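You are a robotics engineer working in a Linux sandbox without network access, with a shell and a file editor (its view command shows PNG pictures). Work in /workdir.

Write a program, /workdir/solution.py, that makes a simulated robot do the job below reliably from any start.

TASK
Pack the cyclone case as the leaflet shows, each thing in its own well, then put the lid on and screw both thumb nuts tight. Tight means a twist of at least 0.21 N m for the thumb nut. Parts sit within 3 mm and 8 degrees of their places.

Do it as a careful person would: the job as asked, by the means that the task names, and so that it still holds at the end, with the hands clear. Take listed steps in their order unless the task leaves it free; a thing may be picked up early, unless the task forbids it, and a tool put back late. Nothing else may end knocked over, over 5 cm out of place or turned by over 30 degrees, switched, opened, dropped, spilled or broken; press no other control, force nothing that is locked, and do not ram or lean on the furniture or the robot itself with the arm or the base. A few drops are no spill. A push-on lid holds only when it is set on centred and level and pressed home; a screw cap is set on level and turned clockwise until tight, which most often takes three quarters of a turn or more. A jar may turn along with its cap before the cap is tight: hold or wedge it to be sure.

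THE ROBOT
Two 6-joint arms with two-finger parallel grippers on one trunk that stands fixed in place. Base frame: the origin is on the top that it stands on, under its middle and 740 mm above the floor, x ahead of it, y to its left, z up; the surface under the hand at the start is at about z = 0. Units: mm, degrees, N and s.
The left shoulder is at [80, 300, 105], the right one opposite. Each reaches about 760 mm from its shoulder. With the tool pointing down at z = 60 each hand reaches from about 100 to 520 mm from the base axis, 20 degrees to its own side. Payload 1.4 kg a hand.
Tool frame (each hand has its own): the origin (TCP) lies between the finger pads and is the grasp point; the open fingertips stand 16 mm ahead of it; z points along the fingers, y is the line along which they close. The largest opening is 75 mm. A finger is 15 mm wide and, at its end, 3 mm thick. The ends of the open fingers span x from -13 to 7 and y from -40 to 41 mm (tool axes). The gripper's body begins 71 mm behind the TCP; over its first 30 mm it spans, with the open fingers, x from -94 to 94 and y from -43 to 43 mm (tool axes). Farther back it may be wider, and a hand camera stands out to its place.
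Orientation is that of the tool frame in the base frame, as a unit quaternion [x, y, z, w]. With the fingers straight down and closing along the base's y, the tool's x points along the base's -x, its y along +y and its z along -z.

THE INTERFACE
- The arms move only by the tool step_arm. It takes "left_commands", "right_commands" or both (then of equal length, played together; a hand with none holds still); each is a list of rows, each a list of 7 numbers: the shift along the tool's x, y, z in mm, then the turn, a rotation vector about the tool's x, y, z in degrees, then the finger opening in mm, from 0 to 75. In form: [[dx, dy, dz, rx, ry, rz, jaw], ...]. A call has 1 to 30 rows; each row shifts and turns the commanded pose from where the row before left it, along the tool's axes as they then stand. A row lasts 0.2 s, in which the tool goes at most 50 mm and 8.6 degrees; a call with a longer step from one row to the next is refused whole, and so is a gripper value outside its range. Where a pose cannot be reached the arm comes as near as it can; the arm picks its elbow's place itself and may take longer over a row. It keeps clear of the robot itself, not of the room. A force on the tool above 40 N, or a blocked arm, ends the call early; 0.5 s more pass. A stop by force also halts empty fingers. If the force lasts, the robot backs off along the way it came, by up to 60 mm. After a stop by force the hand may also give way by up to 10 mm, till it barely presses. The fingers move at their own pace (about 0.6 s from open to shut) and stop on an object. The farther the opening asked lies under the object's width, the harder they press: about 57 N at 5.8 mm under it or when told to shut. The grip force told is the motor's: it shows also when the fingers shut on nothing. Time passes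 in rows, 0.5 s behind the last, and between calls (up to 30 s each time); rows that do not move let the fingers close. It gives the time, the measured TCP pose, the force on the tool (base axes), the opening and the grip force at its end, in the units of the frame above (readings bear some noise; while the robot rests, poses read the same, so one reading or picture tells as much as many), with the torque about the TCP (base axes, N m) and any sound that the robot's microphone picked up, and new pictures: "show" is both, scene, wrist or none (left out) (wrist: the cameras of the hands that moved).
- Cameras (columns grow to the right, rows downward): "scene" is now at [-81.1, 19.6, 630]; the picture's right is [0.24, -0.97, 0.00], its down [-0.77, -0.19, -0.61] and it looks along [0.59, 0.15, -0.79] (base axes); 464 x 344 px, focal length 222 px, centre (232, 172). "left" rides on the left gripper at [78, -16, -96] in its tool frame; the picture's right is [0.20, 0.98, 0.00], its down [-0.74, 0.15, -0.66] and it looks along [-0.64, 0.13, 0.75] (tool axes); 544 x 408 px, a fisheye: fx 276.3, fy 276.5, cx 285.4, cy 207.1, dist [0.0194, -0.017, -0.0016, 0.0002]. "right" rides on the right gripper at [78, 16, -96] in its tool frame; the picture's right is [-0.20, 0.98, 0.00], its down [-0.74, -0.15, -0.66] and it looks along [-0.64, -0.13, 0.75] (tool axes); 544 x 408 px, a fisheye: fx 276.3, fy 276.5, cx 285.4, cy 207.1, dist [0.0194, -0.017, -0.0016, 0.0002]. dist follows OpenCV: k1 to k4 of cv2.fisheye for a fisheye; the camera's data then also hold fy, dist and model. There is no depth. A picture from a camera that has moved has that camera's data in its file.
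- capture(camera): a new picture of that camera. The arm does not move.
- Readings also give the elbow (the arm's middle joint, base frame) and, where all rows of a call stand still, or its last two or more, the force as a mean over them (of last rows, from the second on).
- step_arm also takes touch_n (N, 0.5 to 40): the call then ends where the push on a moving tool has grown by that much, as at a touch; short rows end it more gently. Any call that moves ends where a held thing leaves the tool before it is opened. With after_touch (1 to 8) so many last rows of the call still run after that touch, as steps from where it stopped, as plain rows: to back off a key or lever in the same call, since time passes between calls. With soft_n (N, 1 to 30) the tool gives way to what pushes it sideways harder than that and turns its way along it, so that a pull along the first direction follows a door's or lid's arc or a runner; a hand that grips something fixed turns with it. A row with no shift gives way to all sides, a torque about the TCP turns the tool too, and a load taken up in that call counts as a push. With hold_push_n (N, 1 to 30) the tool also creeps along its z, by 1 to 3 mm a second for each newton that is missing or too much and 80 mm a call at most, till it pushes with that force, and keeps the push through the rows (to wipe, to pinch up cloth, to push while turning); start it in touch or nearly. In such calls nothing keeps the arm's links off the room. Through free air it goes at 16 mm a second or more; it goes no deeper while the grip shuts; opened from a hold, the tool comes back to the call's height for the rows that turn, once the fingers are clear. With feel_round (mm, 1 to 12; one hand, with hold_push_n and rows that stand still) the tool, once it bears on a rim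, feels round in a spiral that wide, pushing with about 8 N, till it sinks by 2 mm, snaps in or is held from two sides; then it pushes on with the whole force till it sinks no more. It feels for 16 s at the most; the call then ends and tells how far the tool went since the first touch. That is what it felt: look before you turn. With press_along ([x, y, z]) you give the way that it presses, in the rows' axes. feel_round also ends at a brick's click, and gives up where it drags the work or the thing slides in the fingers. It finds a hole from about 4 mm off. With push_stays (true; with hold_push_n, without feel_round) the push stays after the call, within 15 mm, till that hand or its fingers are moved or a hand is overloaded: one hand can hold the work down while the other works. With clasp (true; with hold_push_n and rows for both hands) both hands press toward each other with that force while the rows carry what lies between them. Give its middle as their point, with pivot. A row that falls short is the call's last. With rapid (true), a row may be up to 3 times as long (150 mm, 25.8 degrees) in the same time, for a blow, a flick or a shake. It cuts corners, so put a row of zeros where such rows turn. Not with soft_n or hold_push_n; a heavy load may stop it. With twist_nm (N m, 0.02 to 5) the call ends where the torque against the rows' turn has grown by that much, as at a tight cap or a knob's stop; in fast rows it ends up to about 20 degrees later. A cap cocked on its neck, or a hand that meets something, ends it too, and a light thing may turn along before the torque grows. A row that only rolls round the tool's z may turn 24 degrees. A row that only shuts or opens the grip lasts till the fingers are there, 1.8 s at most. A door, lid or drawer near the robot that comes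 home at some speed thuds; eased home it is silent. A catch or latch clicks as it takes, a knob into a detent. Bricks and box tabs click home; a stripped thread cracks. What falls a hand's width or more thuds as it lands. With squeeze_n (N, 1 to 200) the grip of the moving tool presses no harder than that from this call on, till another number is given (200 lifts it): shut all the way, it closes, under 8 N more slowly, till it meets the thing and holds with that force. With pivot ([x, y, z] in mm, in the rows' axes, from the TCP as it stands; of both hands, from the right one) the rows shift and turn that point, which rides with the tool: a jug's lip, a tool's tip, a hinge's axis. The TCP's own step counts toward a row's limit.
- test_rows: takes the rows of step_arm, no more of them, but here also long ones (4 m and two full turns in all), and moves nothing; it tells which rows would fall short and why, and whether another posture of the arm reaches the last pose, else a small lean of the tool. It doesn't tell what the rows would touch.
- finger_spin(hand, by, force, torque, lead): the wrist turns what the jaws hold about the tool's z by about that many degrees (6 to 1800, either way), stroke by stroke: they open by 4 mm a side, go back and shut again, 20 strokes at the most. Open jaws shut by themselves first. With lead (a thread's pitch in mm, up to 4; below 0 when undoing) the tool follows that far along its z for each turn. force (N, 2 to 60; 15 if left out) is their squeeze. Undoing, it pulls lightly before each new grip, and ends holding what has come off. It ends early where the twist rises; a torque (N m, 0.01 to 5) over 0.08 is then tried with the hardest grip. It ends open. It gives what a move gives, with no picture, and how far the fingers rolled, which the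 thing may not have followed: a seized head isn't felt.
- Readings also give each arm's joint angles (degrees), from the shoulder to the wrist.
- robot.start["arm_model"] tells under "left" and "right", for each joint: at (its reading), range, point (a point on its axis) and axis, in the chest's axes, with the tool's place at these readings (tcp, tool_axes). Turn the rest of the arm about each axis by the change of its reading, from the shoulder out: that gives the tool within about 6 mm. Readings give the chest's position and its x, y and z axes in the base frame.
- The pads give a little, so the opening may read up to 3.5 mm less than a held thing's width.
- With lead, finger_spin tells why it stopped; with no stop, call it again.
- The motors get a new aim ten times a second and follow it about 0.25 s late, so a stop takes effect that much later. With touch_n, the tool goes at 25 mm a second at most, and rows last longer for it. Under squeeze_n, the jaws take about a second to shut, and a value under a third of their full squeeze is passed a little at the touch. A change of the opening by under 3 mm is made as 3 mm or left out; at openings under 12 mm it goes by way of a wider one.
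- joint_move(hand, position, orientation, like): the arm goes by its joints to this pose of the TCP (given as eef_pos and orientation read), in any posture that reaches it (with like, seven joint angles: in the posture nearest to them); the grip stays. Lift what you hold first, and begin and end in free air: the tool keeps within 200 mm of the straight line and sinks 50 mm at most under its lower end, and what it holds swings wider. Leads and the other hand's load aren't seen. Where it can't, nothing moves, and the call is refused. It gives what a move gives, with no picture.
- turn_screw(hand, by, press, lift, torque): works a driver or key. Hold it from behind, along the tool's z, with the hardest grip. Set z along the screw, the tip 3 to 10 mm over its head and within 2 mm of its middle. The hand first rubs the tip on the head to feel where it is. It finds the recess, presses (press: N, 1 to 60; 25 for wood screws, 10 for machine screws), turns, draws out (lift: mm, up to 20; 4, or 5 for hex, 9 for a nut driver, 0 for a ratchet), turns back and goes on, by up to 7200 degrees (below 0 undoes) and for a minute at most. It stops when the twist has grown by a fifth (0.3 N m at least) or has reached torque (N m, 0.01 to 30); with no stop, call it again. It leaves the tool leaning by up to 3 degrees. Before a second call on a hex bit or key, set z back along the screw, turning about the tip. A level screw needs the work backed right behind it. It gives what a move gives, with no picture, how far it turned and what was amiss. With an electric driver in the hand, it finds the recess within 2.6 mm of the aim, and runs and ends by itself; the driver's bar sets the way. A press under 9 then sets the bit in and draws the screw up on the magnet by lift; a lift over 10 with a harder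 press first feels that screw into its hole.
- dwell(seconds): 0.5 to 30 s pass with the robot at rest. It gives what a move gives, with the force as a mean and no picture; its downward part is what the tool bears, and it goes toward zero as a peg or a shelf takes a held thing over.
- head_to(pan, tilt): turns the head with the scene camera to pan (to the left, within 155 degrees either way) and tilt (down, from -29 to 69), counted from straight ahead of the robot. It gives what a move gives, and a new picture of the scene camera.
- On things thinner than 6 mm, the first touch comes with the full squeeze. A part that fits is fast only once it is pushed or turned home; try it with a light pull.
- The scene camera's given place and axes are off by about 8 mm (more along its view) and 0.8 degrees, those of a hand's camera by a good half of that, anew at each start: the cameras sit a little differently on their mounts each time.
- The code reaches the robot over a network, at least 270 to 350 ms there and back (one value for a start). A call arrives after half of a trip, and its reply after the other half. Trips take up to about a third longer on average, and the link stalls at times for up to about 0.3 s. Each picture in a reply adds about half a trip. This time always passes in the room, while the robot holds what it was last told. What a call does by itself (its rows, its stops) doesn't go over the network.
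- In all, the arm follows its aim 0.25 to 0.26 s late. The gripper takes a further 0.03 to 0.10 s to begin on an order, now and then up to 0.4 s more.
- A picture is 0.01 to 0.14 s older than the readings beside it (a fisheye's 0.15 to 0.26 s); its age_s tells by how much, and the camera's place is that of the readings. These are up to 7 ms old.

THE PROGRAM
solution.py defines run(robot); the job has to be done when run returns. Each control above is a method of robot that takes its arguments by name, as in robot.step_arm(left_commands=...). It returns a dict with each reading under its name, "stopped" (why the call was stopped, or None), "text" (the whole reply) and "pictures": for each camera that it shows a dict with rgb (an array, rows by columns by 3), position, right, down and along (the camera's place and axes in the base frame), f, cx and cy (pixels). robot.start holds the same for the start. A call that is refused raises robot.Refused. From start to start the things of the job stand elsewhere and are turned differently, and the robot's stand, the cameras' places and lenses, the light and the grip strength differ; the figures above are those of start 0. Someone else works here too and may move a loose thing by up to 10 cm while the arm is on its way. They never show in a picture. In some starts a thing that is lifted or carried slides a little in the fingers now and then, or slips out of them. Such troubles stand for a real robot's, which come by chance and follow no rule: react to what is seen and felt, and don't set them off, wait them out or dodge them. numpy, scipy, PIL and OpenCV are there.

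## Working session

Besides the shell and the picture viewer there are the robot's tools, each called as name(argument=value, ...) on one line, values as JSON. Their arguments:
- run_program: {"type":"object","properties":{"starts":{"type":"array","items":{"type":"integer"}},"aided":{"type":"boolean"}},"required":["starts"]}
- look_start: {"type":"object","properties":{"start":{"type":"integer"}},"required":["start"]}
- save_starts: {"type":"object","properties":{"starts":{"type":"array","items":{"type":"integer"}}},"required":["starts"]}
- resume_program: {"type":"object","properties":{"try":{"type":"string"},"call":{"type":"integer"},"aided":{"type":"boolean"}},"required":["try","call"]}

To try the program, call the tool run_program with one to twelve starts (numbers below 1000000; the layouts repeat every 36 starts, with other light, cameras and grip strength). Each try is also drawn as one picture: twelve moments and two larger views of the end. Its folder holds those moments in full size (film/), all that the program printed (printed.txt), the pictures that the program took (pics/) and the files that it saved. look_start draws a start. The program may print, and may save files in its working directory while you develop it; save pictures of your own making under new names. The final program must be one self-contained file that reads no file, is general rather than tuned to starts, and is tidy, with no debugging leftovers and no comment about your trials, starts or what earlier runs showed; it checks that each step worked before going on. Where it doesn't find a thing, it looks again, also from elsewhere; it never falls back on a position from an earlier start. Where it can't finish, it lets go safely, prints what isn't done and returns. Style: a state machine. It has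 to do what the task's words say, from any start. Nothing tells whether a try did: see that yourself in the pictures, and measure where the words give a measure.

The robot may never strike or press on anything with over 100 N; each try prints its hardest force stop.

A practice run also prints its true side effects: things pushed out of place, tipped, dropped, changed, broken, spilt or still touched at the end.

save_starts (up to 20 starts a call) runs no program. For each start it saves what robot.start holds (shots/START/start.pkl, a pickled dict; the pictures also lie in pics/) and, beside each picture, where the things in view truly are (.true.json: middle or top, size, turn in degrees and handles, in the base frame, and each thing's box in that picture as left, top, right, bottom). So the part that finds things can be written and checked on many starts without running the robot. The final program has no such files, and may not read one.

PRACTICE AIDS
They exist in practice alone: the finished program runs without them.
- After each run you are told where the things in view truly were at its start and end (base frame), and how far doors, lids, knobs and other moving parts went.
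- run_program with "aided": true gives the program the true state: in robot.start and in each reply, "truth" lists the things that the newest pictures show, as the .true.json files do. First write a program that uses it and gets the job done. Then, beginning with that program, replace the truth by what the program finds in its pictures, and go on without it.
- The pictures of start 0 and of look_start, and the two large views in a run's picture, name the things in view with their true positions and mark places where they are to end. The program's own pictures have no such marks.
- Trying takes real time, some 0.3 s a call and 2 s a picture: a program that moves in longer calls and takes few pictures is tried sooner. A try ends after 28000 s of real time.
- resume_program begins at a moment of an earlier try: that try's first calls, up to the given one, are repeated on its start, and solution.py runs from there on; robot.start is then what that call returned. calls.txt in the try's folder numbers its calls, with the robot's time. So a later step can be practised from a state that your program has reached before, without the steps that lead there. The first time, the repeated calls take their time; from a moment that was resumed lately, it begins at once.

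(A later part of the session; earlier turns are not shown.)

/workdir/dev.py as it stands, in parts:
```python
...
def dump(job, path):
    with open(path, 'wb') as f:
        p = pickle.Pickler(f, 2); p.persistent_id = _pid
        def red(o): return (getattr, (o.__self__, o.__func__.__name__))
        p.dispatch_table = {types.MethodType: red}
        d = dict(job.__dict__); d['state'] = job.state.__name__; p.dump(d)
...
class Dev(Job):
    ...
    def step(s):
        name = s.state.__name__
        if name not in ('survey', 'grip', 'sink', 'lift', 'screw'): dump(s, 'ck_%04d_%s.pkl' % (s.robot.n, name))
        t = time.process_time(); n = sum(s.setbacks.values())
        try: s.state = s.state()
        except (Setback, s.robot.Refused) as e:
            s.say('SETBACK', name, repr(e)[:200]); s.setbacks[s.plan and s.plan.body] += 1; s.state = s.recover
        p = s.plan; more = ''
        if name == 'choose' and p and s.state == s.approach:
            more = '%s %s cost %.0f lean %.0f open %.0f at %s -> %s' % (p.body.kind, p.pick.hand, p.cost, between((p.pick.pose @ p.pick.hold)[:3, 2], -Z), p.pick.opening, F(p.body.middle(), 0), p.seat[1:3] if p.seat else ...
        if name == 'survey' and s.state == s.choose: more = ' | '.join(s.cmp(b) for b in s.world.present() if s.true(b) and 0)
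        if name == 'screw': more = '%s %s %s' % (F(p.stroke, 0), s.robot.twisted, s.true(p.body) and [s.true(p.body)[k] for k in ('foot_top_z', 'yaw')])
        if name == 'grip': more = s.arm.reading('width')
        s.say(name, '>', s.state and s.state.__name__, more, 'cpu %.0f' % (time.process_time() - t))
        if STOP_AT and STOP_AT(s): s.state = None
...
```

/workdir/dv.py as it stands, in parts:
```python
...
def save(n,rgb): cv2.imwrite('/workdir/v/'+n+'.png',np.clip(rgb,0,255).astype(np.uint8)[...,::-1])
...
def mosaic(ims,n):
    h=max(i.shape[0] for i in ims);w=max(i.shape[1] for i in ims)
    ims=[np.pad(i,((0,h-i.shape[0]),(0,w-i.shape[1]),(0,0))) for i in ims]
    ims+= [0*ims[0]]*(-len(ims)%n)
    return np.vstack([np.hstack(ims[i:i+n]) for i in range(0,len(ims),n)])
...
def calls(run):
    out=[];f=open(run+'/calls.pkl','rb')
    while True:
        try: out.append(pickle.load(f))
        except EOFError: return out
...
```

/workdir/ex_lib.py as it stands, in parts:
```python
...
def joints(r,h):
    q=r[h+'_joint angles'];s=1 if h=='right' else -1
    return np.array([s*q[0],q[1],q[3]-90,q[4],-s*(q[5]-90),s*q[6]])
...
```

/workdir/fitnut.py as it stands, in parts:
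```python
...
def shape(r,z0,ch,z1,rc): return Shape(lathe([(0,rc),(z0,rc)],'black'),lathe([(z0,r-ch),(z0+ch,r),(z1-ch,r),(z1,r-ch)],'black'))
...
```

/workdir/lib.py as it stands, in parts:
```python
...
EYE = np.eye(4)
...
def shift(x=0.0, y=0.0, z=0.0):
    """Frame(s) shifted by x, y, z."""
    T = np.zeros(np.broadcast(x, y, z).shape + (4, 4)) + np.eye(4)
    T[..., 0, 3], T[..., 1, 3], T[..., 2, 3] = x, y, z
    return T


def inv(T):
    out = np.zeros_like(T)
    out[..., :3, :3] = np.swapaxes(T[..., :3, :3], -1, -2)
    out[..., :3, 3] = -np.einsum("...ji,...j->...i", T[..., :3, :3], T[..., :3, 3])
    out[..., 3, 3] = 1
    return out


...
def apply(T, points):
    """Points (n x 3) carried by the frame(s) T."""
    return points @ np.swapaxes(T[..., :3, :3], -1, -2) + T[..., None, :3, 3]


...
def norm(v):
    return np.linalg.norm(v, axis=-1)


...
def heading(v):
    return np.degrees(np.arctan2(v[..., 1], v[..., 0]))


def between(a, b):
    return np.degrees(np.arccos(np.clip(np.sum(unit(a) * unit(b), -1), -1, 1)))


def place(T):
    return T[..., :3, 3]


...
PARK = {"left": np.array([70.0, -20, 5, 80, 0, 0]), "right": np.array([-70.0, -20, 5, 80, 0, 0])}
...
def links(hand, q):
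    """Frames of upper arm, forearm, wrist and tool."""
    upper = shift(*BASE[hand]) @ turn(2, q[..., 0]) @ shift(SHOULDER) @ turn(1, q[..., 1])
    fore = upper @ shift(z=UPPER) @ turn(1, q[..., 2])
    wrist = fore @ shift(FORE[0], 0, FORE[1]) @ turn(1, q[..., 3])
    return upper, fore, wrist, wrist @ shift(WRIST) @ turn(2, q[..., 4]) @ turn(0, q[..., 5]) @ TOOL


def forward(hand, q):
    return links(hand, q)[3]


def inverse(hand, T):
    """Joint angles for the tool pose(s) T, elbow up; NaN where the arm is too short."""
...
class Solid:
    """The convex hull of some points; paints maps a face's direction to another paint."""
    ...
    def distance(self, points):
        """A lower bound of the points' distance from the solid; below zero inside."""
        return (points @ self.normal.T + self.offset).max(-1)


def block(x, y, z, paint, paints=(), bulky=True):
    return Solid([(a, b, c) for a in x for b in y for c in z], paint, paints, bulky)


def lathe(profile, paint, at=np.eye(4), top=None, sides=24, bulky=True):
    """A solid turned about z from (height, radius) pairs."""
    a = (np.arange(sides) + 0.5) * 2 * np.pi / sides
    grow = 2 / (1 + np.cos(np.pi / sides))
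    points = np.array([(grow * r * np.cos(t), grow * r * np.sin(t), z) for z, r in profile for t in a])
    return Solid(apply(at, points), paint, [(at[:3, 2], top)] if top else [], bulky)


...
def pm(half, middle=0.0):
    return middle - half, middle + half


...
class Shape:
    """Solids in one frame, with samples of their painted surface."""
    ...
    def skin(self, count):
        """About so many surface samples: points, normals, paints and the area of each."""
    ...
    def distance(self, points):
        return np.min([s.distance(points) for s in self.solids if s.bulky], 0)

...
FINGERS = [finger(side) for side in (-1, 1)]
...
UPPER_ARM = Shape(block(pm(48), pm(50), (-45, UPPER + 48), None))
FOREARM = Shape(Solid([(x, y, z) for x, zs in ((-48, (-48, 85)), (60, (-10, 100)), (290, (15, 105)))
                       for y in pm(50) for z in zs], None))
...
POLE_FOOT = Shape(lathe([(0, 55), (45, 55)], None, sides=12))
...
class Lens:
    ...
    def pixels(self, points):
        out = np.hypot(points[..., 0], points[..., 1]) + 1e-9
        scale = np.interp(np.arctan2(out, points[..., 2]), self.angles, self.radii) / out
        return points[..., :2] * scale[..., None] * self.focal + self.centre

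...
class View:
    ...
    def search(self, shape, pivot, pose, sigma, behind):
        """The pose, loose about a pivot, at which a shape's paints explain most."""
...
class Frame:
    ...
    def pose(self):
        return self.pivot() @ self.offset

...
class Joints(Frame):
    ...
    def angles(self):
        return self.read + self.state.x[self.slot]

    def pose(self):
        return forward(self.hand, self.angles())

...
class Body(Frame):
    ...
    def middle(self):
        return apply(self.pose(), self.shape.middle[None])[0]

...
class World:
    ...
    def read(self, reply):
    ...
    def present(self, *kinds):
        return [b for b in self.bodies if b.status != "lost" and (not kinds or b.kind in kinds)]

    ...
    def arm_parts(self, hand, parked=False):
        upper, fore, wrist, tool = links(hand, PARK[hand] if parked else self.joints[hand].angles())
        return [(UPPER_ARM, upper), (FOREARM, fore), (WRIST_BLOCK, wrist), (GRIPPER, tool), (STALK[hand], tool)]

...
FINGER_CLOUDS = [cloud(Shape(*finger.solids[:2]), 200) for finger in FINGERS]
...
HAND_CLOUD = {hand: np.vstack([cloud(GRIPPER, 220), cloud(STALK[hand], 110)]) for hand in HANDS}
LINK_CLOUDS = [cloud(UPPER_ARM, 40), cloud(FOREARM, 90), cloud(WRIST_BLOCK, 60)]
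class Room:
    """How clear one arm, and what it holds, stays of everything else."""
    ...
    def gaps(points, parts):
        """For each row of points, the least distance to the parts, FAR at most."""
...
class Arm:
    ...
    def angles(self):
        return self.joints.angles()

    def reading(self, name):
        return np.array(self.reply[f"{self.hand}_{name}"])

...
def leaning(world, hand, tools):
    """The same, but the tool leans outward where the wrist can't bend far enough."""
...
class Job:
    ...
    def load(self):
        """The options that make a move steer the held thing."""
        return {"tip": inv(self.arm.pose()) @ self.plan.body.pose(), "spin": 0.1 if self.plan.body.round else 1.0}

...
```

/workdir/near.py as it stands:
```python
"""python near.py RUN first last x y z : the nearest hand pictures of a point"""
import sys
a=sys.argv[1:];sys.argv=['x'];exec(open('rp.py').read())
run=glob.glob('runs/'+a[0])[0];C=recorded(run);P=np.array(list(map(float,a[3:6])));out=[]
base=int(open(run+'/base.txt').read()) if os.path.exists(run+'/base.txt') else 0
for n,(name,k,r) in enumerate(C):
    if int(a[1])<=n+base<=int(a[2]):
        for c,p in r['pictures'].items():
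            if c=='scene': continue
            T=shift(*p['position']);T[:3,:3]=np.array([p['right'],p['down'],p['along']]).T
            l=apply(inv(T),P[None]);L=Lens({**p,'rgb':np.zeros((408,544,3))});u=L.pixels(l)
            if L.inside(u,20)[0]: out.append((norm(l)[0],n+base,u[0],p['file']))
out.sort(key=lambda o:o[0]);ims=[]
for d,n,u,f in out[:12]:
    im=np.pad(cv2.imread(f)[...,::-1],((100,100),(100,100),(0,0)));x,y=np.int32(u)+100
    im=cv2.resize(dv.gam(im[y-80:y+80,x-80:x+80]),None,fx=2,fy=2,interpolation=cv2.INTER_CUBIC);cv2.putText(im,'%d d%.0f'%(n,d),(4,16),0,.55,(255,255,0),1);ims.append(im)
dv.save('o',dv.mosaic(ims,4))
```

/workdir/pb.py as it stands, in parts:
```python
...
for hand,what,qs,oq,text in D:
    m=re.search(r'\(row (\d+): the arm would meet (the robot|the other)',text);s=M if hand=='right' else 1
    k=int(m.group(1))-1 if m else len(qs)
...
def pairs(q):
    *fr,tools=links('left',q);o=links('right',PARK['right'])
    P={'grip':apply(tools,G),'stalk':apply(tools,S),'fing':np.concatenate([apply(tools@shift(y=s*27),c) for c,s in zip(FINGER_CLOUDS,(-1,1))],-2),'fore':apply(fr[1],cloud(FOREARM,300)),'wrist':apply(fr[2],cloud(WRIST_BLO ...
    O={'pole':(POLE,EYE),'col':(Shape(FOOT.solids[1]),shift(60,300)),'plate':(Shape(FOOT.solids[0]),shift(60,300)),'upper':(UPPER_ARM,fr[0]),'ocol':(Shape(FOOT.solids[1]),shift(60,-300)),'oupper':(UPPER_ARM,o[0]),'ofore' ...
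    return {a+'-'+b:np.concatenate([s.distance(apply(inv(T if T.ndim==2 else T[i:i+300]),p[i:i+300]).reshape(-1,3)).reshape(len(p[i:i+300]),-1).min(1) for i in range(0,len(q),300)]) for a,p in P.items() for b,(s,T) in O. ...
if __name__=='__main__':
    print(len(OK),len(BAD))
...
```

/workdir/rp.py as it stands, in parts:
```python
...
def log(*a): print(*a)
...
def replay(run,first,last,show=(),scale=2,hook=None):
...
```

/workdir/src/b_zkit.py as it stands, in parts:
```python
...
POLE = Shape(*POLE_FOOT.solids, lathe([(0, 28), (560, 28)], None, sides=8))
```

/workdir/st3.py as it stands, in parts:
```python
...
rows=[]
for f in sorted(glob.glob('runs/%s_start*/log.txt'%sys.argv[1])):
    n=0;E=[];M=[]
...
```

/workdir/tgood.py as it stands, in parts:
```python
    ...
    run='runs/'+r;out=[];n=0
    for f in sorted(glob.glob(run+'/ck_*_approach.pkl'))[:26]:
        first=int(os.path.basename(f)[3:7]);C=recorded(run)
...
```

```bash
cd /workdir && cat > tq.py <<'E'
import sys;sys.argv=['x'];exec(open('rp.py').read())
print(sorted(os.path.basename(f) for f in glob.glob('runs/032_start31/ck*'))[:9])
job=load(sorted(glob.glob('runs/032_start31/ck_0036_recover*'))[0],None);w=job.world;s=job.station;room=Room(w,'left',[job.plan.body])
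def og(q,parts):
    *frames,tools=links('left',q);h=apply(tools,HAND_CLOUD['left']);a=np.concatenate([apply(f,c) for f,c in zip(frames,LINK_CLOUDS)],-2)
    return room.gaps(np.concatenate([h,a],-2),parts)
T=s.pose@s.hold
print(s.rise,s.lift,w.state.x[w.joints['left'].slot],w.state.x[w.joints['right'].slot],w.joints['right'].read)
for name,q in (('station',inverse('left',T[None])),('risen',inverse('left',shift(z=s.rise)@T[None])),('standoff',leaning(w,'left',shift(*s.lift)@T[None])[0]),('now',job.arm.angles()[None]),('read',w.joints['left'].read[None])):
    print(name,q,og(q,room.other_arm),og(q,w.arm_parts('right')))
job=load(sorted(glob.glob('runs/032_start38/ck_0202_approach*'))[0],None);w=job.world;s=job.plan.pick;room=Room(w,'right',[job.plan.body]);T=s.pose@s.hold
print(s.opening,T)
for c,side in zip(FINGER_CLOUDS,(-1,1)): print([(b.kind,room.gaps(apply(T@shift(y=side*s.opening/2),c)[None],[(b.shape,b.pose())]).round(1)) for b in w.present() if b.kind in('radio','torch','flask')])
print([(b.kind,room.gaps(apply(T,HAND_CLOUD['right'])[None],[(b.shape,b.pose())]).round(1),b.middle(),heading(b.pose()[:3,0])) for b in w.present() if b.kind in('radio','torch','matchbox')],room.gaps(apply(T,HAND_CLOUD['right'])[None],[(POLE,EYE)]))
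E
python tq.py; python near.py 032_start38 202 212 86 -51 14; sed -n 1,112p src/b_zkit.py
```

```text
['ck_0000_calibrate.pkl', 'ck_0000_find_case.pkl', 'ck_0025_approach.pkl', 'ck_0025_choose.pkl', 'ck_0036_recover.pkl', 'ck_0039_carry.pkl', 'ck_0040_recover.pkl', 'ck_0043_carry.pkl', 'ck_0044_recover.pkl']
70 [ 0.    0.   94.94] [ 1.95  1.14 -0.02  6.39 -0.38  0.04] [ 1.29  1.48 -0.97  2.34 -1.39 -3.51] [-71.43 -21.3    5.99  77.81   1.8    2.66]
station [[-80.11  41.39 -25.88  74.48  -0.02 -88.35]] [15.12] [14.99]
risen [[-80.11  44.46 -47.27  92.8   -0.02 -88.35]] [10.52] [10.31]
standoff [[-80.11  33.67 -34.39  82.08  -0.02 -88.35]] [13.4] [13.15]
now [[-80.21  45.84 -50.72  92.39  -0.67 -88.08]] [7.49] [7.3]
read [[-82.15  44.7  -50.7   85.99  -0.29 -88.13]] [-11.05] [-11.23]
35.879713525501245 [[ -0.4   -0.92  -0.    85.61]
 [ -0.92   0.4   -0.   -50.64]
 [  0.     0.    -1.    21.98]
 [  0.     0.     0.     1.  ]]
[('radio', array([3.4])), ('torch', array([30.])), ('flask', array([4.]))]
[('radio', array([19.4])), ('torch', array([30.])), ('flask', array([4.]))]
[('radio', array([17.7]), array([118.17,  15.05,  32.27]), np.float64(-51.175325253407976)), ('torch', array([30.]), array([161.05,  49.43,  14.52]), np.float64(-46.041192984805036)), ('matchbox', array([26.2]), array([174.42, -46.12,  26.89]), np.float64(-128.46332424189097))] [14.47]
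# ---------------------------------------------------------------- the kit
# A thing's frame lies under its middle, x along its length, its front toward -y.

FLOOR, TRAY, FOAM, LID, STUD_X, STUD_TOP = 12.0, 33.0, 40.0, 55.0, 122.0, 102.0
PLAY_IN_WELL = 0.72
TORCH_AXIS = shift(z=14.5) @ turn(1, 90)
SHAPES = {
    "battery": Shape(lathe([(0, 15.6), (0.9, 16.5), (40.8, 16.5)], "navy"),
                     lathe([(40.8, 16.5), (58, 16.5)], "yellow"),
                     lathe([(58, 16.5), (58.8, 16.3)], "steel")),
    "tube": Shape(lathe([(0, 11), (1, 12), (21.6, 12)], "teal"),
                  lathe([(21.6, 12), (52.7, 12)], "white"),
                  lathe([(52.7, 12), (66, 12)], "teal")),
    "flask": Shape(lathe([(0, 13.1), (0.9, 14), (14.5, 14)], "black"),
                   lathe([(14.5, 14), (36.2, 14)], "white"),
                   lathe([(36.2, 14), (42.5, 14), (50.8, 8.4)], "brown"),
                   lathe([(50.8, 8.4), (65, 8.4)], "white")),
    "candle": Shape(lathe([(0, 13.8), (1.2, 15), (56.5, 15)], "wax")),
    "bandage": Shape(lathe([(0, 16.2), (1.8, 18), (16, 18)], "pink"),
                     lathe([(16, 18), (38, 18)], "white"),
                     lathe([(38, 18), (52.4, 18)], "pink")),
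    "radio": Shape(rounded(47.7, 13.5, 62, 3.6, 1.7, "green"),
                   block(pm(37.8), pm(1.1, 5.7), (62, 64), "steel", bulky=False),
                   block((6, 43), (-13.55, -13.5), (37.2, 54.5), "wax", bulky=False)),
    "torch": Shape(lathe([(-50, 14.5), (-36.3, 14.5)], "black", TORCH_AXIS),
                   lathe([(-36.3, 12.5), (17.8, 12.5)], "yellow", TORCH_AXIS),
                   lathe([(17.8, 12.5), (25.9, 14.5), (49.8, 14.5)], "black", TORCH_AXIS, top="steel")),
    "tin": Shape(rounded(51, 12, 60, 12.5, 0.3, "gold"),
                 block(pm(43), pm(12.05), pm(23, 30), "red", bulky=False)),
    "matchbox": Shape(block(pm(18.5), pm(8), (0, 53.8), "blue", [(X, "brown"), (-X, "brown")])),
    "nut": Shape(lathe([(0, 8.5), (6.6, 8.5)], "black"),
                 lathe([(6.6, 14.6), (7.7, 15.7), (20.9, 15.7), (22, 14.6)], "black")),
    "lid": Shape(block(pm(140), pm(100), (0, LID), "orange"),
                 block(pm(44.5), pm(6.5), (75.5, 84.6), "black"),
                 *[block(pm(6.5, x), pm(6.5), (LID, 75.5), "black") for x in pm(38)],
                 block(pm(85), (-73.7, -39.3), (LID, LID + 0.05), "white", bulky=False),
                 *[lathe([(LID, 5.3), (LID + 0.05, 5.3)], "black", shift(x), sides=12, bulky=False) for x in pm(STUD_X)]),
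    "leaflet": Shape(Solid(apply(shift(y=-97) @ turn(0, -30), block(pm(212), (0, 2), (2, 305), None).points), "print")),
}

# The leaflet's steps: kind, place in the case, and the height of its foot where it starts to fit.
Seat = namedtuple("Seat", "kind x y z mouth")
STEPS = [[Seat("battery", x, 71, FLOOR, FOAM) for x in (-112, -68, -24, 20)],
         [Seat("flask", 107, 71, FLOOR, FOAM), Seat("tube", 63, 71, FLOOR, FOAM)],
         [Seat("torch", 56, 21, 27, FOAM), Seat("radio", -58, 21, FLOOR, FOAM)],
         [Seat("tin", x, -25, FLOOR, FOAM) for x in pm(56)],
         [Seat("candle", x, -71, FLOOR, FOAM) for x in (-107, -60, -13)],
         [Seat("bandage", 102, -71, FLOOR, FOAM), Seat("matchbox", 43, -71, FLOOR, FOAM)],
         [Seat("lid", 0, 0, TRAY, STUD_TOP - LID + 3)],
         [Seat("nut", x, 0, STUD_TOP - 7, STUD_TOP) for x in pm(STUD_X)]]
SEATS = [seat for step in STEPS for seat in step]
WELLS = [seat for seat in SEATS if seat.mouth == FOAM]
WELL_KINDS = [seat.kind for seat in WELLS]

# period: the turn after which a thing looks the same (0 if round); telltales: the paints to look for;
# squeeze: the grip force; holds: x, z and width of the places to grip.
Kind = namedtuple("Kind", "count period telltales squeeze holds")
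KINDS = {
    "case": Kind(1, 360, ["foam", "orange"], 0, ()),
    "leaflet": Kind(1, 360, ["print"], 0, ()),
    "lid": Kind(1, 360, ["orange"], 55, [(0, 75, 13)]),
    "battery": Kind(4, 0, ["navy", "yellow"], 40, [(0, 49, 33)]),
    "flask": Kind(1, 0, ["brown", "black", "white"], 35, [(0, 59, 17)]),
    "tube": Kind(1, 0, ["teal"], 30, [(0, 53, 24)]),
    "torch": Kind(1, 360, ["yellow"], 40, [(0, 19, 25), (-15, 19, 25)]),
    "radio": Kind(1, 360, ["green"], 45, [(0, 49, 28), (-20, 49, 28), (20, 49, 28)]),
    "tin": Kind(2, 180, ["gold", "red"], 45, [(0, 49, 24), (-20, 49, 24), (20, 49, 24)]),
    "candle": Kind(3, 0, ["wax"], 30, [(0, 50, 30)]),
    "bandage": Kind(1, 0, ["pink"], 20, [(0, 45, 36)]),
    "matchbox": Kind(1, 180, ["blue"], 20, [(0, 45, 16)]),
    "nut": Kind(2, 0, ["black"], 40, [(0, 16, 32)]),
}


def well(seat):
    """The dark opening of a seat's well in the foam."""
    half = {"radio": (48, 14), "torch": (50, 15)}.get(seat.kind, SHAPES[seat.kind].high[:2]) + np.full(2, PLAY_IN_WELL)
    if KINDS[seat.kind].period:
        return block(pm(half[0], seat.x), pm(half[1], seat.y), (FOAM, FOAM + 0.05), "well", bulky=False)
    return lathe([(FOAM, half[0]), (FOAM + 0.05, half[0])], "well", shift(seat.x, seat.y), bulky=False)


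SHAPES["case"] = Shape(
    Solid([(x, y, z) for z, cut in ((0, 4.6), (4.6, 0), (TRAY, 0)) for x in pm(140 - cut) for y in pm(100 - cut)], "orange"),
    block(pm(135.3), pm(95.3), (TRAY, FOAM), "foam"),
    *map(well, WELLS),
    *[lathe([(low, r), (high, r)], "steel", shift(x), sides=12)
      for x in pm(STUD_X) for low, high, r in ((FOAM, 83, 5.3), (83, STUD_TOP, 3.9))])
LEAFLET_BULK = Shape(Solid([(x, y, z) for x in pm(212) for y, z in ((-98, 0), (55, 267), (62, 267), (110, 0))], None))
LEAFLET_PLACE = shift(y=270)


def rests(kind):
    """The ways in which a thing can lie still with its middle over the origin; upright comes first."""
    shape, turns = SHAPES[kind], [EYE]
    if kind == "nut":
        turns += list(turn(1, [47, 90, 180]))
    elif kind not in ("case", "leaflet", "lid", "torch"):
        turns += [*turn(0, pm(90)), *turn(1, pm(90))] if KINDS[kind].period else [turn(1, 90)]
    poses = np.array(turns) @ shift(z=-shape.middle[2])
    return shift(z=-apply(poses, shape.corners)[..., 2].min(1)) @ poses


# ---------------------------------------------------------------- the robot's body

def finger(side):
    """A finger in the tool frame, shut; side is the sign of y on which it stands."""
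    tip, kink, root = (np.array([(8.2, 0, z), (8.2, front, z), (x, 0, z_back), (x, back, z_back)]) * (1, side, 1)
                       for z, front, x, z_back, back in ((13.5, 2.8, -4.2, 14.2, 2.8), (-11.8, 7, -23.5, -11.8, 3.8),
                                                         (-53.9, 24.5, -54.5, -53.9, 12)))
    return Shape(Solid([*tip, *kink], "finger"), Solid([*kink, *root], "finger"),
                 block((-85, 10), (-2 * side, 29 * side), (-75, -51.9), None))
```

View /workdir/v/o.png

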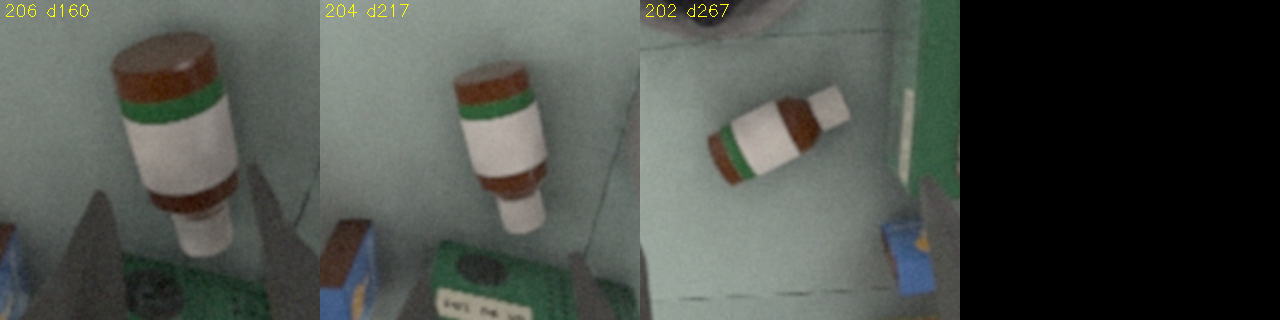

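```bash
cd /workdir && cat > tq.py <<'E'
import sys;sys.argv=['x'];exec(open('rp.py').read())
run='runs/032_start38';C=dv.calls(run)
for ck,n in (('0212',208),('0226',222),('0256',252),('0270',266),('0284',280)):
    job=load(glob.glob(run+'/ck_%s_recover*'%ck)[0],None);w=job.world;T=job.arm.pose();o=job.arm.reading('width')
    print(ck,place(T),o)
    for b in [b for b in w.present() if b.kind in('radio','matchbox','torch')]+[None]:
        P=apply(inv(T)@b.pose(),b.shape.skin(6000)[0]) if b else apply(inv(T),POLE_FOOT.skin(6000)[0])
        out=[]
        for f,side in zip(FINGERS,(-1,1)):
            Q=P-(0,side*o/2,0);hull=Solid(np.vstack([s.points for s in f.solids]),None)
            d=[s.distance(Q) for s in (*f.solids,hull)]
            out.append([round(float(x.min()),1) for x in d]+[Q[d[1].argmin()].round(0)])
        if min(out[0][3],out[1][3])<15: print('   ',b and b.kind,out)
E
python tq.py
```

```text
0212 [ 84.34 -52.2   30.7 ] 36.1
    radio [[11.6, 7.5, 18.4, -7.5, array([-46., -13., -30.])], [19.9, 20.0, 18.4, 6.2, array([-62., -20., -31.])]]
    None [[60.9, 60.9, 58.9, 60.1, array([-23.,  61.,   2.])], [20.5, 18.4, 37.6, 10.2, array([-16.,  26., -14.])]]
0226 [ 85.22 -52.41  30.33] 35.9
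    radio [[11.1, 7.2, 18.3, -7.6, array([-47., -14., -32.])], [19.7, 19.8, 18.2, 6.0, array([-63., -20., -31.])]]
    None [[61.6, 61.6, 59.6, 60.9, array([-22.,  62., -10.])], [21.3, 19.0, 36.7, 10.9, array([-16.,  26., -15.])]]
0256 [ 85.75 -49.62  29.85] 35.6
    radio [[11.0, 7.3, 18.5, -7.7, array([-47., -13., -31.])], [19.2, 19.3, 18.8, 6.0, array([-61., -19., -30.])]]
    None [[60.8, 60.8, 58.8, 60.0, array([-20.,  61., -10.])], [20.6, 18.3, 35.9, 10.3, array([-13.,  26., -15.])]]
0270 [ 86.18 -51.39  29.65] 41.6
    radio [[11.1, 6.7, 17.7, -8.6, array([-46., -13., -32.])], [20.6, 20.6, 17.8, 6.2, array([-64., -21., -32.])]]
    None [[64.9, 64.9, 62.9, 64.2, array([-21.,  65., -11.])], [18.7, 16.4, 35.8, 8.4, array([-15.,  24., -15.])]]
0284 [ 86.09 -50.59  29.51] 42.1
    radio [[11.5, 7.7, 18.0, -7.5, array([-47., -14., -32.])], [21.5, 21.7, 18.3, 7.2, array([-64., -20., -30.])]]
    None [[64.8, 64.8, 62.8, 64.0, array([-21.,  65., -10.])], [18.1, 15.8, 35.5, 7.8, array([-14.,  23., -15.])]]
```

```bash
cd /workdir && cat > tq.py <<'E'
import sys;sys.argv=['x'];exec(open('rp.py').read())
import re
cand={s:block((-48,8),(0,12*s),(-54,-30),None) for s in(-1,1)}
for run in sorted(glob.glob('runs/029_s*')+glob.glob('runs/03[12]_s*')):
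    L=open(run+'/log.txt').read().split('\n')
    for ck in sorted(glob.glob(run+'/ck_*_approach.pkl')):
        n=int(os.path.basename(ck)[3:7])
        job=load(ck,None);w=job.world;s=job.plan.pick;T=s.pose@s.hold
        if job.plan.stroke: continue
        best=(99,)
        for b in w.present():
            if b is job.plan.body or b.kind=='leaflet' or b.status=='packed' or norm(b.middle()-place(T))>b.shape.radius+90: continue
            P=apply(inv(T)@b.pose(),b.shape.skin(3000)[0])
            for f,side in zip(FINGERS,(-1,1)):
                Q=P-(0,side*s.opening/2,0);d=np.min([x.distance(Q) for x in f.solids[:2]],0);c=cand[side].distance(Q);m=np.minimum(c,d)
                if m.min()<best[0]: best=(m.min().round(1),d.min().round(1),b.kind,(Q[m.argmin()]*(1,side,1)).round(0))
        if best[0]<3.5:
            l=next((l for l in L if l.startswith('[') and int(l[1:].split()[0])>n and ('plunge approach' in l or 'approach > ' in l)),'')
            print(run[5:],n,job.plan.body.kind,*best,l[l.find('->'):] if '->' in l else l)
E
timeout 560 python tq.py | cut -c1-150
```

```text
029_start15 325 tin 1.2 1.2 matchbox [7. 6. 1.] -> [-0.4 -0.3 -0.7 -0.6] F [-1 3 1]
032_start38 202 flask -1.5 2.3 radio [-46.   9. -39.] -> [-0.3 0.8 1.7 -11.0] F [-1 2 10]
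032_start38 216 flask -1.3 2.5 radio [-47.   9. -39.] -> [0.2 0.7 2.1 -9.1] F [-1 -1 11]
032_start38 232 flask -0.1 3.4 radio [-48.  10. -39.] -> [0.1 0.2 -0.0 -9.7] F [-2 2 9]
032_start38 246 flask 0.0 3.6 radio [-47.  12. -30.] -> [-0.3 0.7 -0.9 -9.2] F [-1 1 10]
032_start38 260 flask -1.5 3.6 radio [-47.  10. -33.] -> [0.0 0.3 0.4 -8.8] F [-1 1 12]
032_start38 274 flask -0.2 4.7 radio [-48.  12. -33.] -> [0.0 0.1 -0.6 -8.8] F [0 3 10]
032_start51 255 tin 1.2 1.2 matchbox [2. 6. 2.] -> [-0.2 -0.3 0.8 -1.8] F [-1 -0 1]
```

```bash
cd /workdir && cat > tq.py <<'E'
exec(open('pb.py').read().replace("__name__=='__main__'","False"))
q=np.array([b[0] for b in BAD]);bad=pairs(q);names=list(bad);R=np.array([bad[n] for n in names]);oth=np.array([b[3] for b in BAD])
sel=np.flatnonzero(R.min(0)>3);print(len(sel),len(q))
T=forward('left',q)
for k in sel[np.argsort(-R.min(0)[sel])][:60]:
    print('other' if oth[k] else 'body ',q[k].round(0),'step %.1f'%norm(q[k]-BAD[k][1]),place(T[k]).round(0),'lean %.0f'%between(T[k,:3,2],-Z),[(names[j],int(R[j,k])) for j in np.argsort(R[:,k])[:3]])
E
python tq.py
```

```text
140 2039
body  [-70.  58. -40.  73. -44. -21.] step 2.8 [  92. -165.   39.] lean 44 [('grip-oupper', 38), ('fing-oupper', 40), ('grip-ocol', 40)]
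body  [75. -3. 40. 74.  4. 67.] step 1.7 [ 45. 442.  53.] lean 22 [('fing-upper', 29), ('fing-plate', 35), ('grip-upper', 35)]
body  [ -75.   38.   -4.   47.  -24. -102.] step 1.9 [  75. -174.   20.] lean 26 [('stalk-ocol', 28), ('stalk-oupper', 32), ('grip-oupper', 38)]
body  [-81.  26.  20.  -7.  52. -74.] step 1.8 [ 242. -180.   64.] lean 67 [('fore-pole', 27), ('wrist-oupper', 28), ('wrist-pole', 30)]
body  [-72.  33.  -1.  18. -28. -18.] step 1.7 [ 130. -211.   54.] lean 47 [('fing-oupper', 26), ('fing-ocol', 27), ('grip-oupper', 38)]
body  [-77.  25.  21.  -9. -12. -23.] step 2.0 [ 127. -209.   44.] lean 55 [('fing-ocol', 26), ('grip-oupper', 31), ('fing-oupper', 32)]
body  [ 83.  14.  35.  79. -18.  68.] step 2.5 [ 88. 423.  32.] lean 42 [('fing-plate', 25), ('fing-col', 38), ('fing-upper', 38)]
body  [-80.  23.  29. -23. -25.  73.] step 1.5 [ 123. -227.   71.] lean 65 [('fing-ocol', 24), ('grip-oupper', 25), ('fing-oupper', 25)]
body  [-82.  15.  28.   0. -36.  39.] step 1.9 [  53. -158.   62.] lean 57 [('fore-pole', 24), ('wrist-pole', 26), ('grip-pole', 36)]
body  [-53.  11.  37.  80.  -9.  62.] step 2.5 [137. 216.  41.] lean 39 [('fing-upper', 23), ('fing-col', 28), ('fing-plate', 33)]
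body  [ -76.   25.   22.   -3.  -11. -110.] step 2.1 [ 113. -220.   60.] lean 47 [('fing-oupper', 23), ('fing-ocol', 23), ('stalk-oupper', 39)]
body  [-72.  47. -30.  72. -23. -82.] step 2.1 [ 100. -172.   63.] lean 23 [('stalk-oupper', 21), ('fing-oupper', 33), ('grip-oupper', 33)]
body  [ 98.   2.  40.  71.   4. -48.] step 1.9 [ 64. 434.  39.] lean 23 [('fing-plate', 21), ('fing-upper', 36), ('grip-upper', 40)]
body  [-83. -39.  70.   9.  45.   0.] step 1.8 [204. 104.  79.] lean 63 [('stalk-upper', 21), ('stalk-plate', 22), ('stalk-col', 42)]
body  [-71.  31.  14.  -3. -42. -52.] step 1.2 [  87. -200.   61.] lean 60 [('fing-ocol', 21), ('fing-oupper', 32), ('grip-oupper', 42)]
body  [-72.  50. -33.  51. -33.  -9.] step 1.4 [ 128. -216.   53.] lean 39 [('fing-oupper', 21), ('fing-ocol', 22), ('grip-ocol', 24)]
body  [79.  8. 40. 75. 13. 44.] step 1.8 [ 16. 425.  52.] lean 35 [('fing-upper', 21), ('stalk-upper', 27), ('grip-upper', 30)]
body  [-69.  -9.  49.  65.  54. -65.] step 1.5 [212. 214.  62.] lean 55 [('stalk-upper', 20), ('grip-upper', 26), ('fing-upper', 30)]
body  [-77.  30.   6.  11. -25.  37.] step 2.0 [ 130. -218.   40.] lean 48 [('grip-oupper', 19), ('grip-ocol', 27), ('fing-ocol', 35)]
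body  [ 86. -22.  48.  64.   6. -46.] step 1.2 [ 84. 436.  54.] lean 6 [('grip-upper', 19), ('fing-upper', 20), ('fing-plate', 29)]
body  [ 70. -30.  62.  33. -58.  52.] step 2.0 [238. 430.  68.] lean 61 [('stalk-plate', 18), ('stalk-upper', 22), ('grip-upper', 31)]
body  [ 47.  10.  36.  80.  14. -38.] step 2.5 [122. 387.  55.] lean 39 [('stalk-upper', 18), ('fing-upper', 18), ('fing-col', 28)]
body  [ 95.   1.  45.  77. -34.  99.] step 2.3 [107. 418.  33.] lean 46 [('fing-upper', 17), ('fing-plate', 19), ('grip-upper', 22)]
body  [ 83. -14.  42.  82. -21. 110.] step 2.5 [ 97. 425.  62.] lean 29 [('fing-upper', 17), ('grip-upper', 22), ('grip-col', 25)]
body  [-83.  27.  20. -16.  -2.  33.] step 2.7 [ 146. -229.   42.] lean 58 [('grip-oupper', 17), ('fore-pole', 19), ('wrist-pole', 23)]
body  [-73.  36.  -4.  27. -23. -58.] step 1.9 [ 115. -210.   43.] lean 38 [('fing-ocol', 17), ('fing-oupper', 23), ('grip-oupper', 26)]
body  [-69. -19.  50.  72. -31. 107.] step 3.0 [ 61. 157.  44.] lean 34 [('grip-upper', 16), ('fing-upper', 17), ('fing-plate', 17)]
body  [-82.  26.  30. -34. -18.  81.] step 2.2 [ 129. -242.   75.] lean 69 [('fing-ocol', 16), ('fing-oupper', 20), ('grip-oupper', 23)]
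body  [-76.  32.   7.   1. -31.  57.] step 1.2 [ 138. -250.   55.] lean 57 [('grip-oupper', 15), ('fing-ocol', 24), ('fing-oupper', 25)]
body  [ 74. -15.  50.  66.   5.  72.] step 1.1 [ 40. 442.  39.] lean 12 [('grip-upper', 15), ('fing-plate', 16), ('fing-upper', 17)]
body  [-64.  -9.  51.  58. -19. -39.] step 3.3 [ 44. 149.  33.] lean 21 [('fing-plate', 15), ('grip-upper', 21), ('fing-upper', 25)]
body  [-80.  23.  12.   6. -11.  17.] step 1.6 [ 131. -204.   62.] lean 49 [('grip-oupper', 15), ('wrist-oupper', 23), ('fore-pole', 32)]
body  [-77.  57. -39.  76. -12. -85.] step 2.0 [  91. -181.    8.] lean 12 [('stalk-ocol', 14), ('grip-ocol', 17), ('grip-oupper', 17)]
body  [ -75.   35.   10.   20.  -26. -114.] step 1.5 [  81. -202.   12.] lean 36 [('fing-ocol', 14), ('stalk-ocol', 25), ('stalk-oupper', 27)]
body  [-54. -13.  47.  77. -15. 104.] step 1.4 [129. 199.  42.] lean 25 [('fing-upper', 14), ('grip-upper', 16), ('grip-col', 22)]
body  [-75.  32.   8.   6. -19. -39.] step 1.6 [ 119. -218.   36.] lean 47 [('fing-ocol', 14), ('fing-oupper', 23), ('grip-oupper', 29)]
body  [-79.  49. -33.  67.  -7. -25.] step 1.3 [ 107. -163.   33.] lean 11 [('grip-oupper', 14), ('grip-ocol', 15), ('wrist-oupper', 15)]
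body  [66. -1. 45. 67. 15. 38.] step 1.4 [ 46. 437.  41.] lean 25 [('stalk-upper', 14), ('fing-plate', 15), ('fing-upper', 25)]
body  [ 59. -11.  45.  76.  -6.  87.] step 2.1 [103. 417.  50.] lean 20 [('fing-upper', 14), ('grip-upper', 22), ('fing-plate', 28)]
body  [-86. -26.  51.  61.   5. -47.] step 2.7 [ 53. 157.  51.] lean 7 [('grip-upper', 14), ('fing-upper', 16), ('fing-plate', 24)]
body  [-79.  52. -34.  72.  -2. -64.] step 1.6 [ 105. -162.   16.] lean 2 [('wrist-ocol', 13), ('wrist-oupper', 21), ('fore-oupper', 23)]
body  [-65. -23.  48.  67. -14.  62.] step 1.7 [114. 177.  53.] lean 15 [('grip-upper', 13), ('fing-upper', 14), ('stalk-upper', 18)]
body  [-73.  12.  36.  73.  -2.  35.] step 1.9 [117. 183.  32.] lean 31 [('stalk-upper', 12), ('fing-plate', 14), ('grip-pole', 36)]
body  [-74. -20.  51.  65. -19.  85.] step 1.5 [ 87. 161.  36.] lean 20 [('fing-plate', 12), ('grip-upper', 13), ('fing-upper', 15)]
body  [ 93. -12.  52.  68. -53.  91.] step 1.3 [159. 434.  52.] lean 55 [('grip-upper', 11), ('fing-upper', 15), ('stalk-upper', 17)]
body  [ 77. -28.  47.  73.  -8.  82.] step 1.4 [ 69. 434.  72.] lean 8 [('fing-upper', 11), ('grip-upper', 15), ('grip-col', 22)]
body  [ 83. -30.  50.  71.  -3.  93.] step 1.8 [ 42. 441.  63.] lean 3 [('fing-upper', 11), ('grip-upper', 11), ('grip-col', 18)]
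body  [-80.  35.   8.  -9.   3.  82.] step 1.2 [ 210. -265.   55.] lean 55 [('grip-ocol', 11), ('wrist-oupper', 13), ('grip-oupper', 14)]
other [-80.  37. -49.  75.  40.  26.] step 2.3 [ 255. -130.  233.] lean 46 [('wrist-oupper', 11), ('wrist-ofore', 11), ('grip-ofore', 16)]
body  [ 93. -22.  60.  38. -62.  62.] step 1.4 [178. 482.  58.] lean 63 [('stalk-plate', 11), ('stalk-upper', 29), ('grip-upper', 32)]
body  [ -71.  -30.   47.   77.   15. -104.] step 2.0 [104. 176.  73.] lean 16 [('fing-upper', 11), ('grip-upper', 12), ('grip-col', 14)]
body  [ -67.  -21.   46.   78.    3. -108.] step 1.7 [ 82. 164.  64.] lean 13 [('grip-upper', 11), ('grip-col', 15), ('fing-upper', 17)]
body  [ 98. -13.  48.  69.   3.  69.] step 1.8 [ -5. 412.  43.] lean 15 [('fing-upper', 10), ('grip-upper', 11), ('fing-plate', 22)]
body  [-47. -19.  48.  74.  -8. -87.] step 1.1 [ 93. 164.  63.] lean 15 [('fing-upper', 10), ('grip-upper', 15), ('grip-col', 24)]
body  [-70.  44.  -5.  26. -36. -82.] step 1.4 [ 103. -216.   17.] lean 43 [('fing-ocol', 10), ('fing-oupper', 26), ('grip-oupper', 37)]
body  [ 89.  -9.  53.  69. -36. -57.] step 1.5 [190. 398.  76.] lean 42 [('grip-upper', 10), ('fing-upper', 15), ('grip-col', 28)]
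body  [ 83. -17.  44.  71.  -2. -33.] step 1.6 [103. 410.  67.] lean 9 [('fing-upper', 9), ('stalk-upper', 18), ('grip-upper', 19)]
body  [-68.  38.   2.  15. -54. -81.] step 1.2 [  94. -207.   82.] lean 61 [('fing-ocol', 9), ('fing-oupper', 17), ('grip-oupper', 49)]
body  [-82.  28.   7.  22. -25.  99.] step 1.1 [ 105. -216.   47.] lean 40 [('fing-ocol', 9), ('wrist-oupper', 10), ('grip-oupper', 17)]
body  [-73.  46. -21.  47. -52.  -3.] step 2.0 [  70. -186.   62.] lean 54 [('grip-oupper', 9), ('fing-oupper', 23), ('grip-ocol', 23)]
```

```bash
cd /workdir && cat > pb2.py <<'E'
exec(open('pb.py').read().replace("__name__=='__main__'","False"))
Q=[];K=[]
for hand,what,qs,oq,text in D:
    m=re.search(r'\(row (\d+): the arm would meet (the robot|the other)',text);s=M if hand=='right' else 1
    k=int(m.group(1))-1 if m else len(qs)
    if k>=9: Q.append(qs[8:]*s);K.append(k-8)
Q=np.array(Q);K=np.array(K);step=norm(Q[:,1]-Q[:,0])
q=Q.reshape(-1,6);o=links('right',PARK['right']);out={}
def dist(p,shape,T): return np.concatenate([shape.distance(apply(inv(T if T.ndim==2 else T[i:i+500]),p[i:i+500]).reshape(-1,3)).reshape(len(p[i:i+500]),-1).min(1) for i in range(0,len(p),500)])
parts={}
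for i in range(0,len(q),6000):
    *fr,tools=links('left',q[i:i+6000])
    P={'hand':apply(tools,HAND_CLOUD['left']),'fing':np.concatenate([apply(tools@shift(y=s*27),c[:60]) for c,s in zip(FINGER_CLOUDS,(-1,1))],-2),'arm':np.concatenate([apply(f,c) for f,c in zip(fr[1:],LINK_CLOUDS[1:])],-2)}
    O={'pole':[(POLE,EYE)],'upper':[(UPPER_ARM,fr[0])],'other':[(UPPER_ARM,o[0]),(FOREARM,o[1])]}
    for hx,hy,hz in ((36,100,67),(36,100,45),(50,115,67),(50,115,45),(36,115,80)): O['box%d_%d_%d'%(hx,hy,hz)]=[(Shape(block(pm(hx),pm(hy),(0,hz),None)),shift(60,y)) for y in pm(300)]
    for a,p in P.items():
        for b,l in O.items():
            if not(a=='arm' and b=='upper'): out.setdefault(a+'-'+b,[]).append(np.min([dist(p,s,T) for s,T in l],0))
pickle.dump(({k:np.concatenate(v).reshape(len(Q),-1) for k,v in out.items()},K,step,Q),open('pb2.pkl','wb'))
E
time python pb2.py; cat > pb3.py <<'E'
import pickle,numpy as np
G,K,step,Q=pickle.load(open('pb2.pkl','rb'))
def err(names,th):
    b=np.any([G[n]<t for n,t in zip(names,th)],0);f=np.where(b.any(1),b.argmax(1),20);return (f-K)*step
for box in sorted({k.split('-')[1] for k in G if 'box' in k})+[None]:
    names=[k for k in G if 'box' not in k or k.endswith(str(box))];th=np.zeros(len(names))
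    loss=lambda th:(lambda e:np.mean(np.where(e>0,12*e,-e)))(err(names,th))
    for it in range(3):
        for i in range(len(th)):
            c=np.arange(-40,45,2.);th[i]=c[np.argmin([loss(np.r_[th[:i],x,th[i+1:]]) for x in c])]
    e=err(names,th);print(box,'%.2f'%loss(th),'late %.3f'%np.mean(e>0),'late>3 %.3f'%np.mean(e>3),'early %.1f'%np.mean(-e[e<=0]),dict(zip(names,map(int,th))))
E
python pb3.py
```

```text
box36_100_45 5.36 late 0.036 late>3 0.007 early 4.5 {'hand-pole': -6, 'hand-upper': -8, 'hand-other': -6, 'hand-box36_100_45': 20, 'fing-pole': 6, 'fing-upper': -4, 'fing-other': 6, 'fing-box36_100_45': 14, 'arm-pole': -22, 'arm-other': -2, 'arm-box36_100_45': -40}
box36_100_67 5.42 late 0.038 late>3 0.007 early 4.5 {'hand-pole': -6, 'hand-upper': -8, 'hand-other': -6, 'hand-box36_100_67': 6, 'fing-pole': 6, 'fing-upper': -6, 'fing-other': 6, 'fing-box36_100_67': 10, 'arm-pole': -22, 'arm-other': -2, 'arm-box36_100_67': -40}
box36_115_80 5.65 late 0.041 late>3 0.007 early 4.7 {'hand-pole': -6, 'hand-upper': -8, 'hand-other': -6, 'hand-box36_115_80': 0, 'fing-pole': 6, 'fing-upper': -6, 'fing-other': 6, 'fing-box36_115_80': 2, 'arm-pole': -22, 'arm-other': -2, 'arm-box36_115_80': -40}
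box50_115_45 5.85 late 0.035 late>3 0.007 early 5.0 {'hand-pole': -6, 'hand-upper': -8, 'hand-other': -6, 'hand-box50_115_45': 10, 'fing-pole': 6, 'fing-upper': -2, 'fing-other': 6, 'fing-box50_115_45': 12, 'arm-pole': -22, 'arm-other': -2, 'arm-box50_115_45': -40}
box50_115_67 5.30 late 0.037 late>3 0.007 early 4.5 {'hand-pole': -6, 'hand-upper': -8, 'hand-other': -6, 'hand-box50_115_67': 0, 'fing-pole': 6, 'fing-upper': -6, 'fing-other': 6, 'fing-box50_115_67': -2, 'arm-pole': -22, 'arm-other': -2, 'arm-box50_115_67': -40}
None 8.54 late 0.043 late>3 0.019 early 6.9 {'hand-pole': -8, 'hand-upper': -2, 'hand-other': -2, 'fing-pole': 6, 'fing-upper': 16, 'fing-other': 34, 'arm-pole': -12, 'arm-other': -2}
real	0m32.011s
user	0m31.419s
sys	0m0.576s
```

```bash
cd /workdir && grep -n "\.rest(\|arm_parts\|FOOT\b\|\.foot\b" src/*.py dev.py tplan.py dv.py | cut -c1-190; cat tplan.py | head -40; grep -n "def overlay" -A22 dv.py
```

```text
src/b_zkit.py:126:FOOT = Shape(block(pm(42), pm(105), (0, 12), None), lathe([(0, 52), (130, 60)], None, sides=8))
src/b_zkit.py:127:POLE_FOOT = Shape(lathe([(0, 55), (45, 55)], None, sides=12))
src/b_zkit.py:128:POLE = Shape(*POLE_FOOT.solids, lathe([(0, 28), (560, 28)], None, sides=8))
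src/c_vision.py:480:    def arm_parts(self, hand, parked=False):
src/c_vision.py:489:        parts += [(POLE_FOOT if name == "scene" else POLE, EYE)]
src/c_vision.py:491:            parts += [(FOOT, shift(*BASE[hand][:2]))] + self.arm_parts(hand)[:4 if hand == name else 5]
src/d_move.py:28:        self.parts += [(POLE, EYE), (FOOT, shift(*BASE[other][:2])), *extra]
src/d_move.py:29:        self.foot = [(FOOT, shift(*BASE[hand][:2]))]
src/d_move.py:30:        self.other_arm = world.arm_parts(other, parked)
src/d_move.py:48:        return np.minimum(self.gaps(points, self.parts + self.foot), points[..., 2].min(-1) + 2 - self.floor)
src/d_move.py:64:        return np.min([self.rest(q), self.fingers(tools, opening), *(self.around(apply(tools, load)) for load in self.loads)], 0)
src/d_plan.py:88:    clear = np.minimum(fingers.max(0), room.rest(q))
src/d_plan.py:91:        clear[k] = np.minimum(clear[k], bare.gaps(apply(swept[k], CLOUDS[body.kind]), bare.parts + bare.foot))
src/d_plan.py:96:                           np.nan_to_num(room.rest(leaning(world, hand, way @ tools[k])[0]), nan=-1),
src/d_plan.py:124:    gap = np.min([shape.distance(apply(inv(pose), spots)) for shape, pose in room.parts + room.foot], 0) - body.shape.high[1]
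src/d_plan.py:190:        free = (spare > 3) & (np.minimum(room.rest(np.nan_to_num(q)), room.fingers(tools, pick.opening)) > 3)
src/e_job.py:250:                or min(others.fingers(tool, station.opening), others.rest(inverse(station.hand, tool)[None])[0]) < 0.3):
src/e_job.py:395:            if self.foot()[2] < np.clip(low + 3.7, seat.mouth - 4, seat.mouth - 2):
src/e_job.py:398:            if self.foot()[2] > seat.mouth - 2.5:
src/e_job.py:409:            if self.foot()[2] < low + (1.2 if lid else 4 if depth else 9):
dev.py:45:        if s.plan.seat: s.say('   lower %.0f foot' % height, F(s.foot()), 'tilt %.1f' % between(s.plan.body.pose()[:3, 2], Z), 'F', F(s.arm.reading('contact_force'), 0))
dev.py:69:            if spare[0] > 1 and Room(s.world, arm.hand).rest(q)[0] > 0: break
from dv import *
import sys,collections
ns=sys.argv[1:] or sorted((n for n in os.listdir('shots') if os.path.exists(f'shots/{n}/start.pkl')),key=int)
for n in ns:
    s=pickle.load(open(f'shots/{n}/start.pkl','rb'));w=World(s);t0=time.time();w.floor=0
    th={(t['name'],tuple(t['centre'])):t for c in('scene','left','right') for t in json.load(open(f'shots/{n}/pics/000_{c}.true.json'))['things']}
    lay_truth(w,th.values());C=w.case.pose();rng=np.random.default_rng(int(n))
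    w.add('lid',C@shift(-380,-110)@turn(2,rng.uniform(0,360)))
    for x in(250,330): w.add('nut',C@shift(x,175))
    out=[]
    for step in STEPS:
        todo=list(step);tries=0
        while todo and tries<12:
            tries+=1;B=[b for b in w.present(*[t.kind for t in todo]) if b.status=='loose']
            if not B: break
            p=plan_step(w,B,todo,collections.Counter())
            if not p: out.append('FAIL:'+','.join(b.kind+str(b.middle()[:2].round()) for b in B));break
            p.body.lay(seat_pose(w,p.seat) if p.seat else p.goal)
            if not p.seat or p.cost>20: out.append('%s%s%d/%d%s'%(p.body.kind[:3],p.pick.hand[0].upper(),between((p.pick.pose@p.pick.hold)[:3,2],-Z).round(),p.cost,'' if p.seat else '*'))
            if p.seat: p.body.status='packed';todo.remove(p.seat)
        if tries==12: out.append('LOOP')
    print(n,'%.0fs'%(time.time()-t0),' '.join(out),flush=True)
11:def overlay(w,name,view,s=2,pic=None):
12-    im=cv2.resize(gam(view.rgb if pic is None else pic),None,fx=s,fy=s,interpolation=cv2.INTER_CUBIC)
13-    into=inv(w.camera[name].pose())
14-    B,P=w.scenery(name)
15-    for b,(local,n,found) in zip(B,view.marks(P,len(B),2) if B else []):
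16-        if not len(local): continue
17-        u=view.lens.pixels(apply(into@b.pose(),local))
18-        for p,f in zip(u,found):
19-            c=(255,0,0) if not np.isfinite(f[0]) else (0,255,0) if norm(p-f)<0.7 else (255,255,0)
20-            cv2.circle(im,tuple(np.int32((p+.5)*s*16-8)),16+4*s,c,-1,cv2.LINE_AA,4)
21-        if hasattr(b,'kind'): cv2.putText(im,b.kind,tuple(np.int32(u.mean(0)*s)),0,.45,(255,255,255),1,cv2.LINE_AA)
22-    return im
23-def mosaic(ims,n):
24-    h=max(i.shape[0] for i in ims);w=max(i.shape[1] for i in ims)
25-    ims=[np.pad(i,((0,h-i.shape[0]),(0,w-i.shape[1]),(0,0))) for i in ims]
26-    ims+= [0*ims[0]]*(-len(ims)%n)
27-    return np.vstack([np.hstack(ims[i:i+n]) for i in range(0,len(ims),n)])
28-def startof(run):
29-    """start dict rebuilt from a run folder"""
30-    s=dict(pictures={})
31-    for c in('scene','left','right'):
32-        j=json.load(open(f'{run}/pics/000_{c}.json'));j['rgb']=cv2.imread(f'{run}/pics/000_{c}.png')[...,::-1];s['pictures'][c]=j
33-    return s
```

```bash
cd /workdir && cat > tq.py <<'E'
import sys;sys.argv=['x'];exec(open('rp.py').read())
run='runs/032_start42';ims=[]
def hook(job,n,name,v):
    if n in (124,126):
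        im=cv2.resize(dv.gam(v.rgb),None,fx=3,fy=3,interpolation=cv2.INTER_CUBIC);into=inv(v.camera)
        up=links('right',job.world.joints['right'].angles())[0]
        for shape,T,c in ((Shape(block(pm(36),pm(100),(0,8),None)),shift(60,-300),(255,255,0)),(Shape(lathe([(8,36),(67,36)],None,sides=12)),shift(60,-300),(0,255,255)),(UPPER_ARM,up,(255,0,255))):
            for s in shape.solids:
                for a,b in s.ends:
                    P=v.lens.pixels(apply(into@T,np.linspace(a,b,12)));cv2.polylines(im,[np.int32((P+.5)*3)],False,c,1,cv2.LINE_AA)
        ims.append(im[:700,200:1300] if n==124 else im[:700,:1100])
replay(run,122,127,hook=hook)
dv.save('o',dv.mosaic(ims,1))
E
python tq.py | tail -3
```

```text
[124 288] choose > choose  cpu 1
[126 296]    look  +nut[55 -221 11]
[126 296] choose > choose  cpu 1
```

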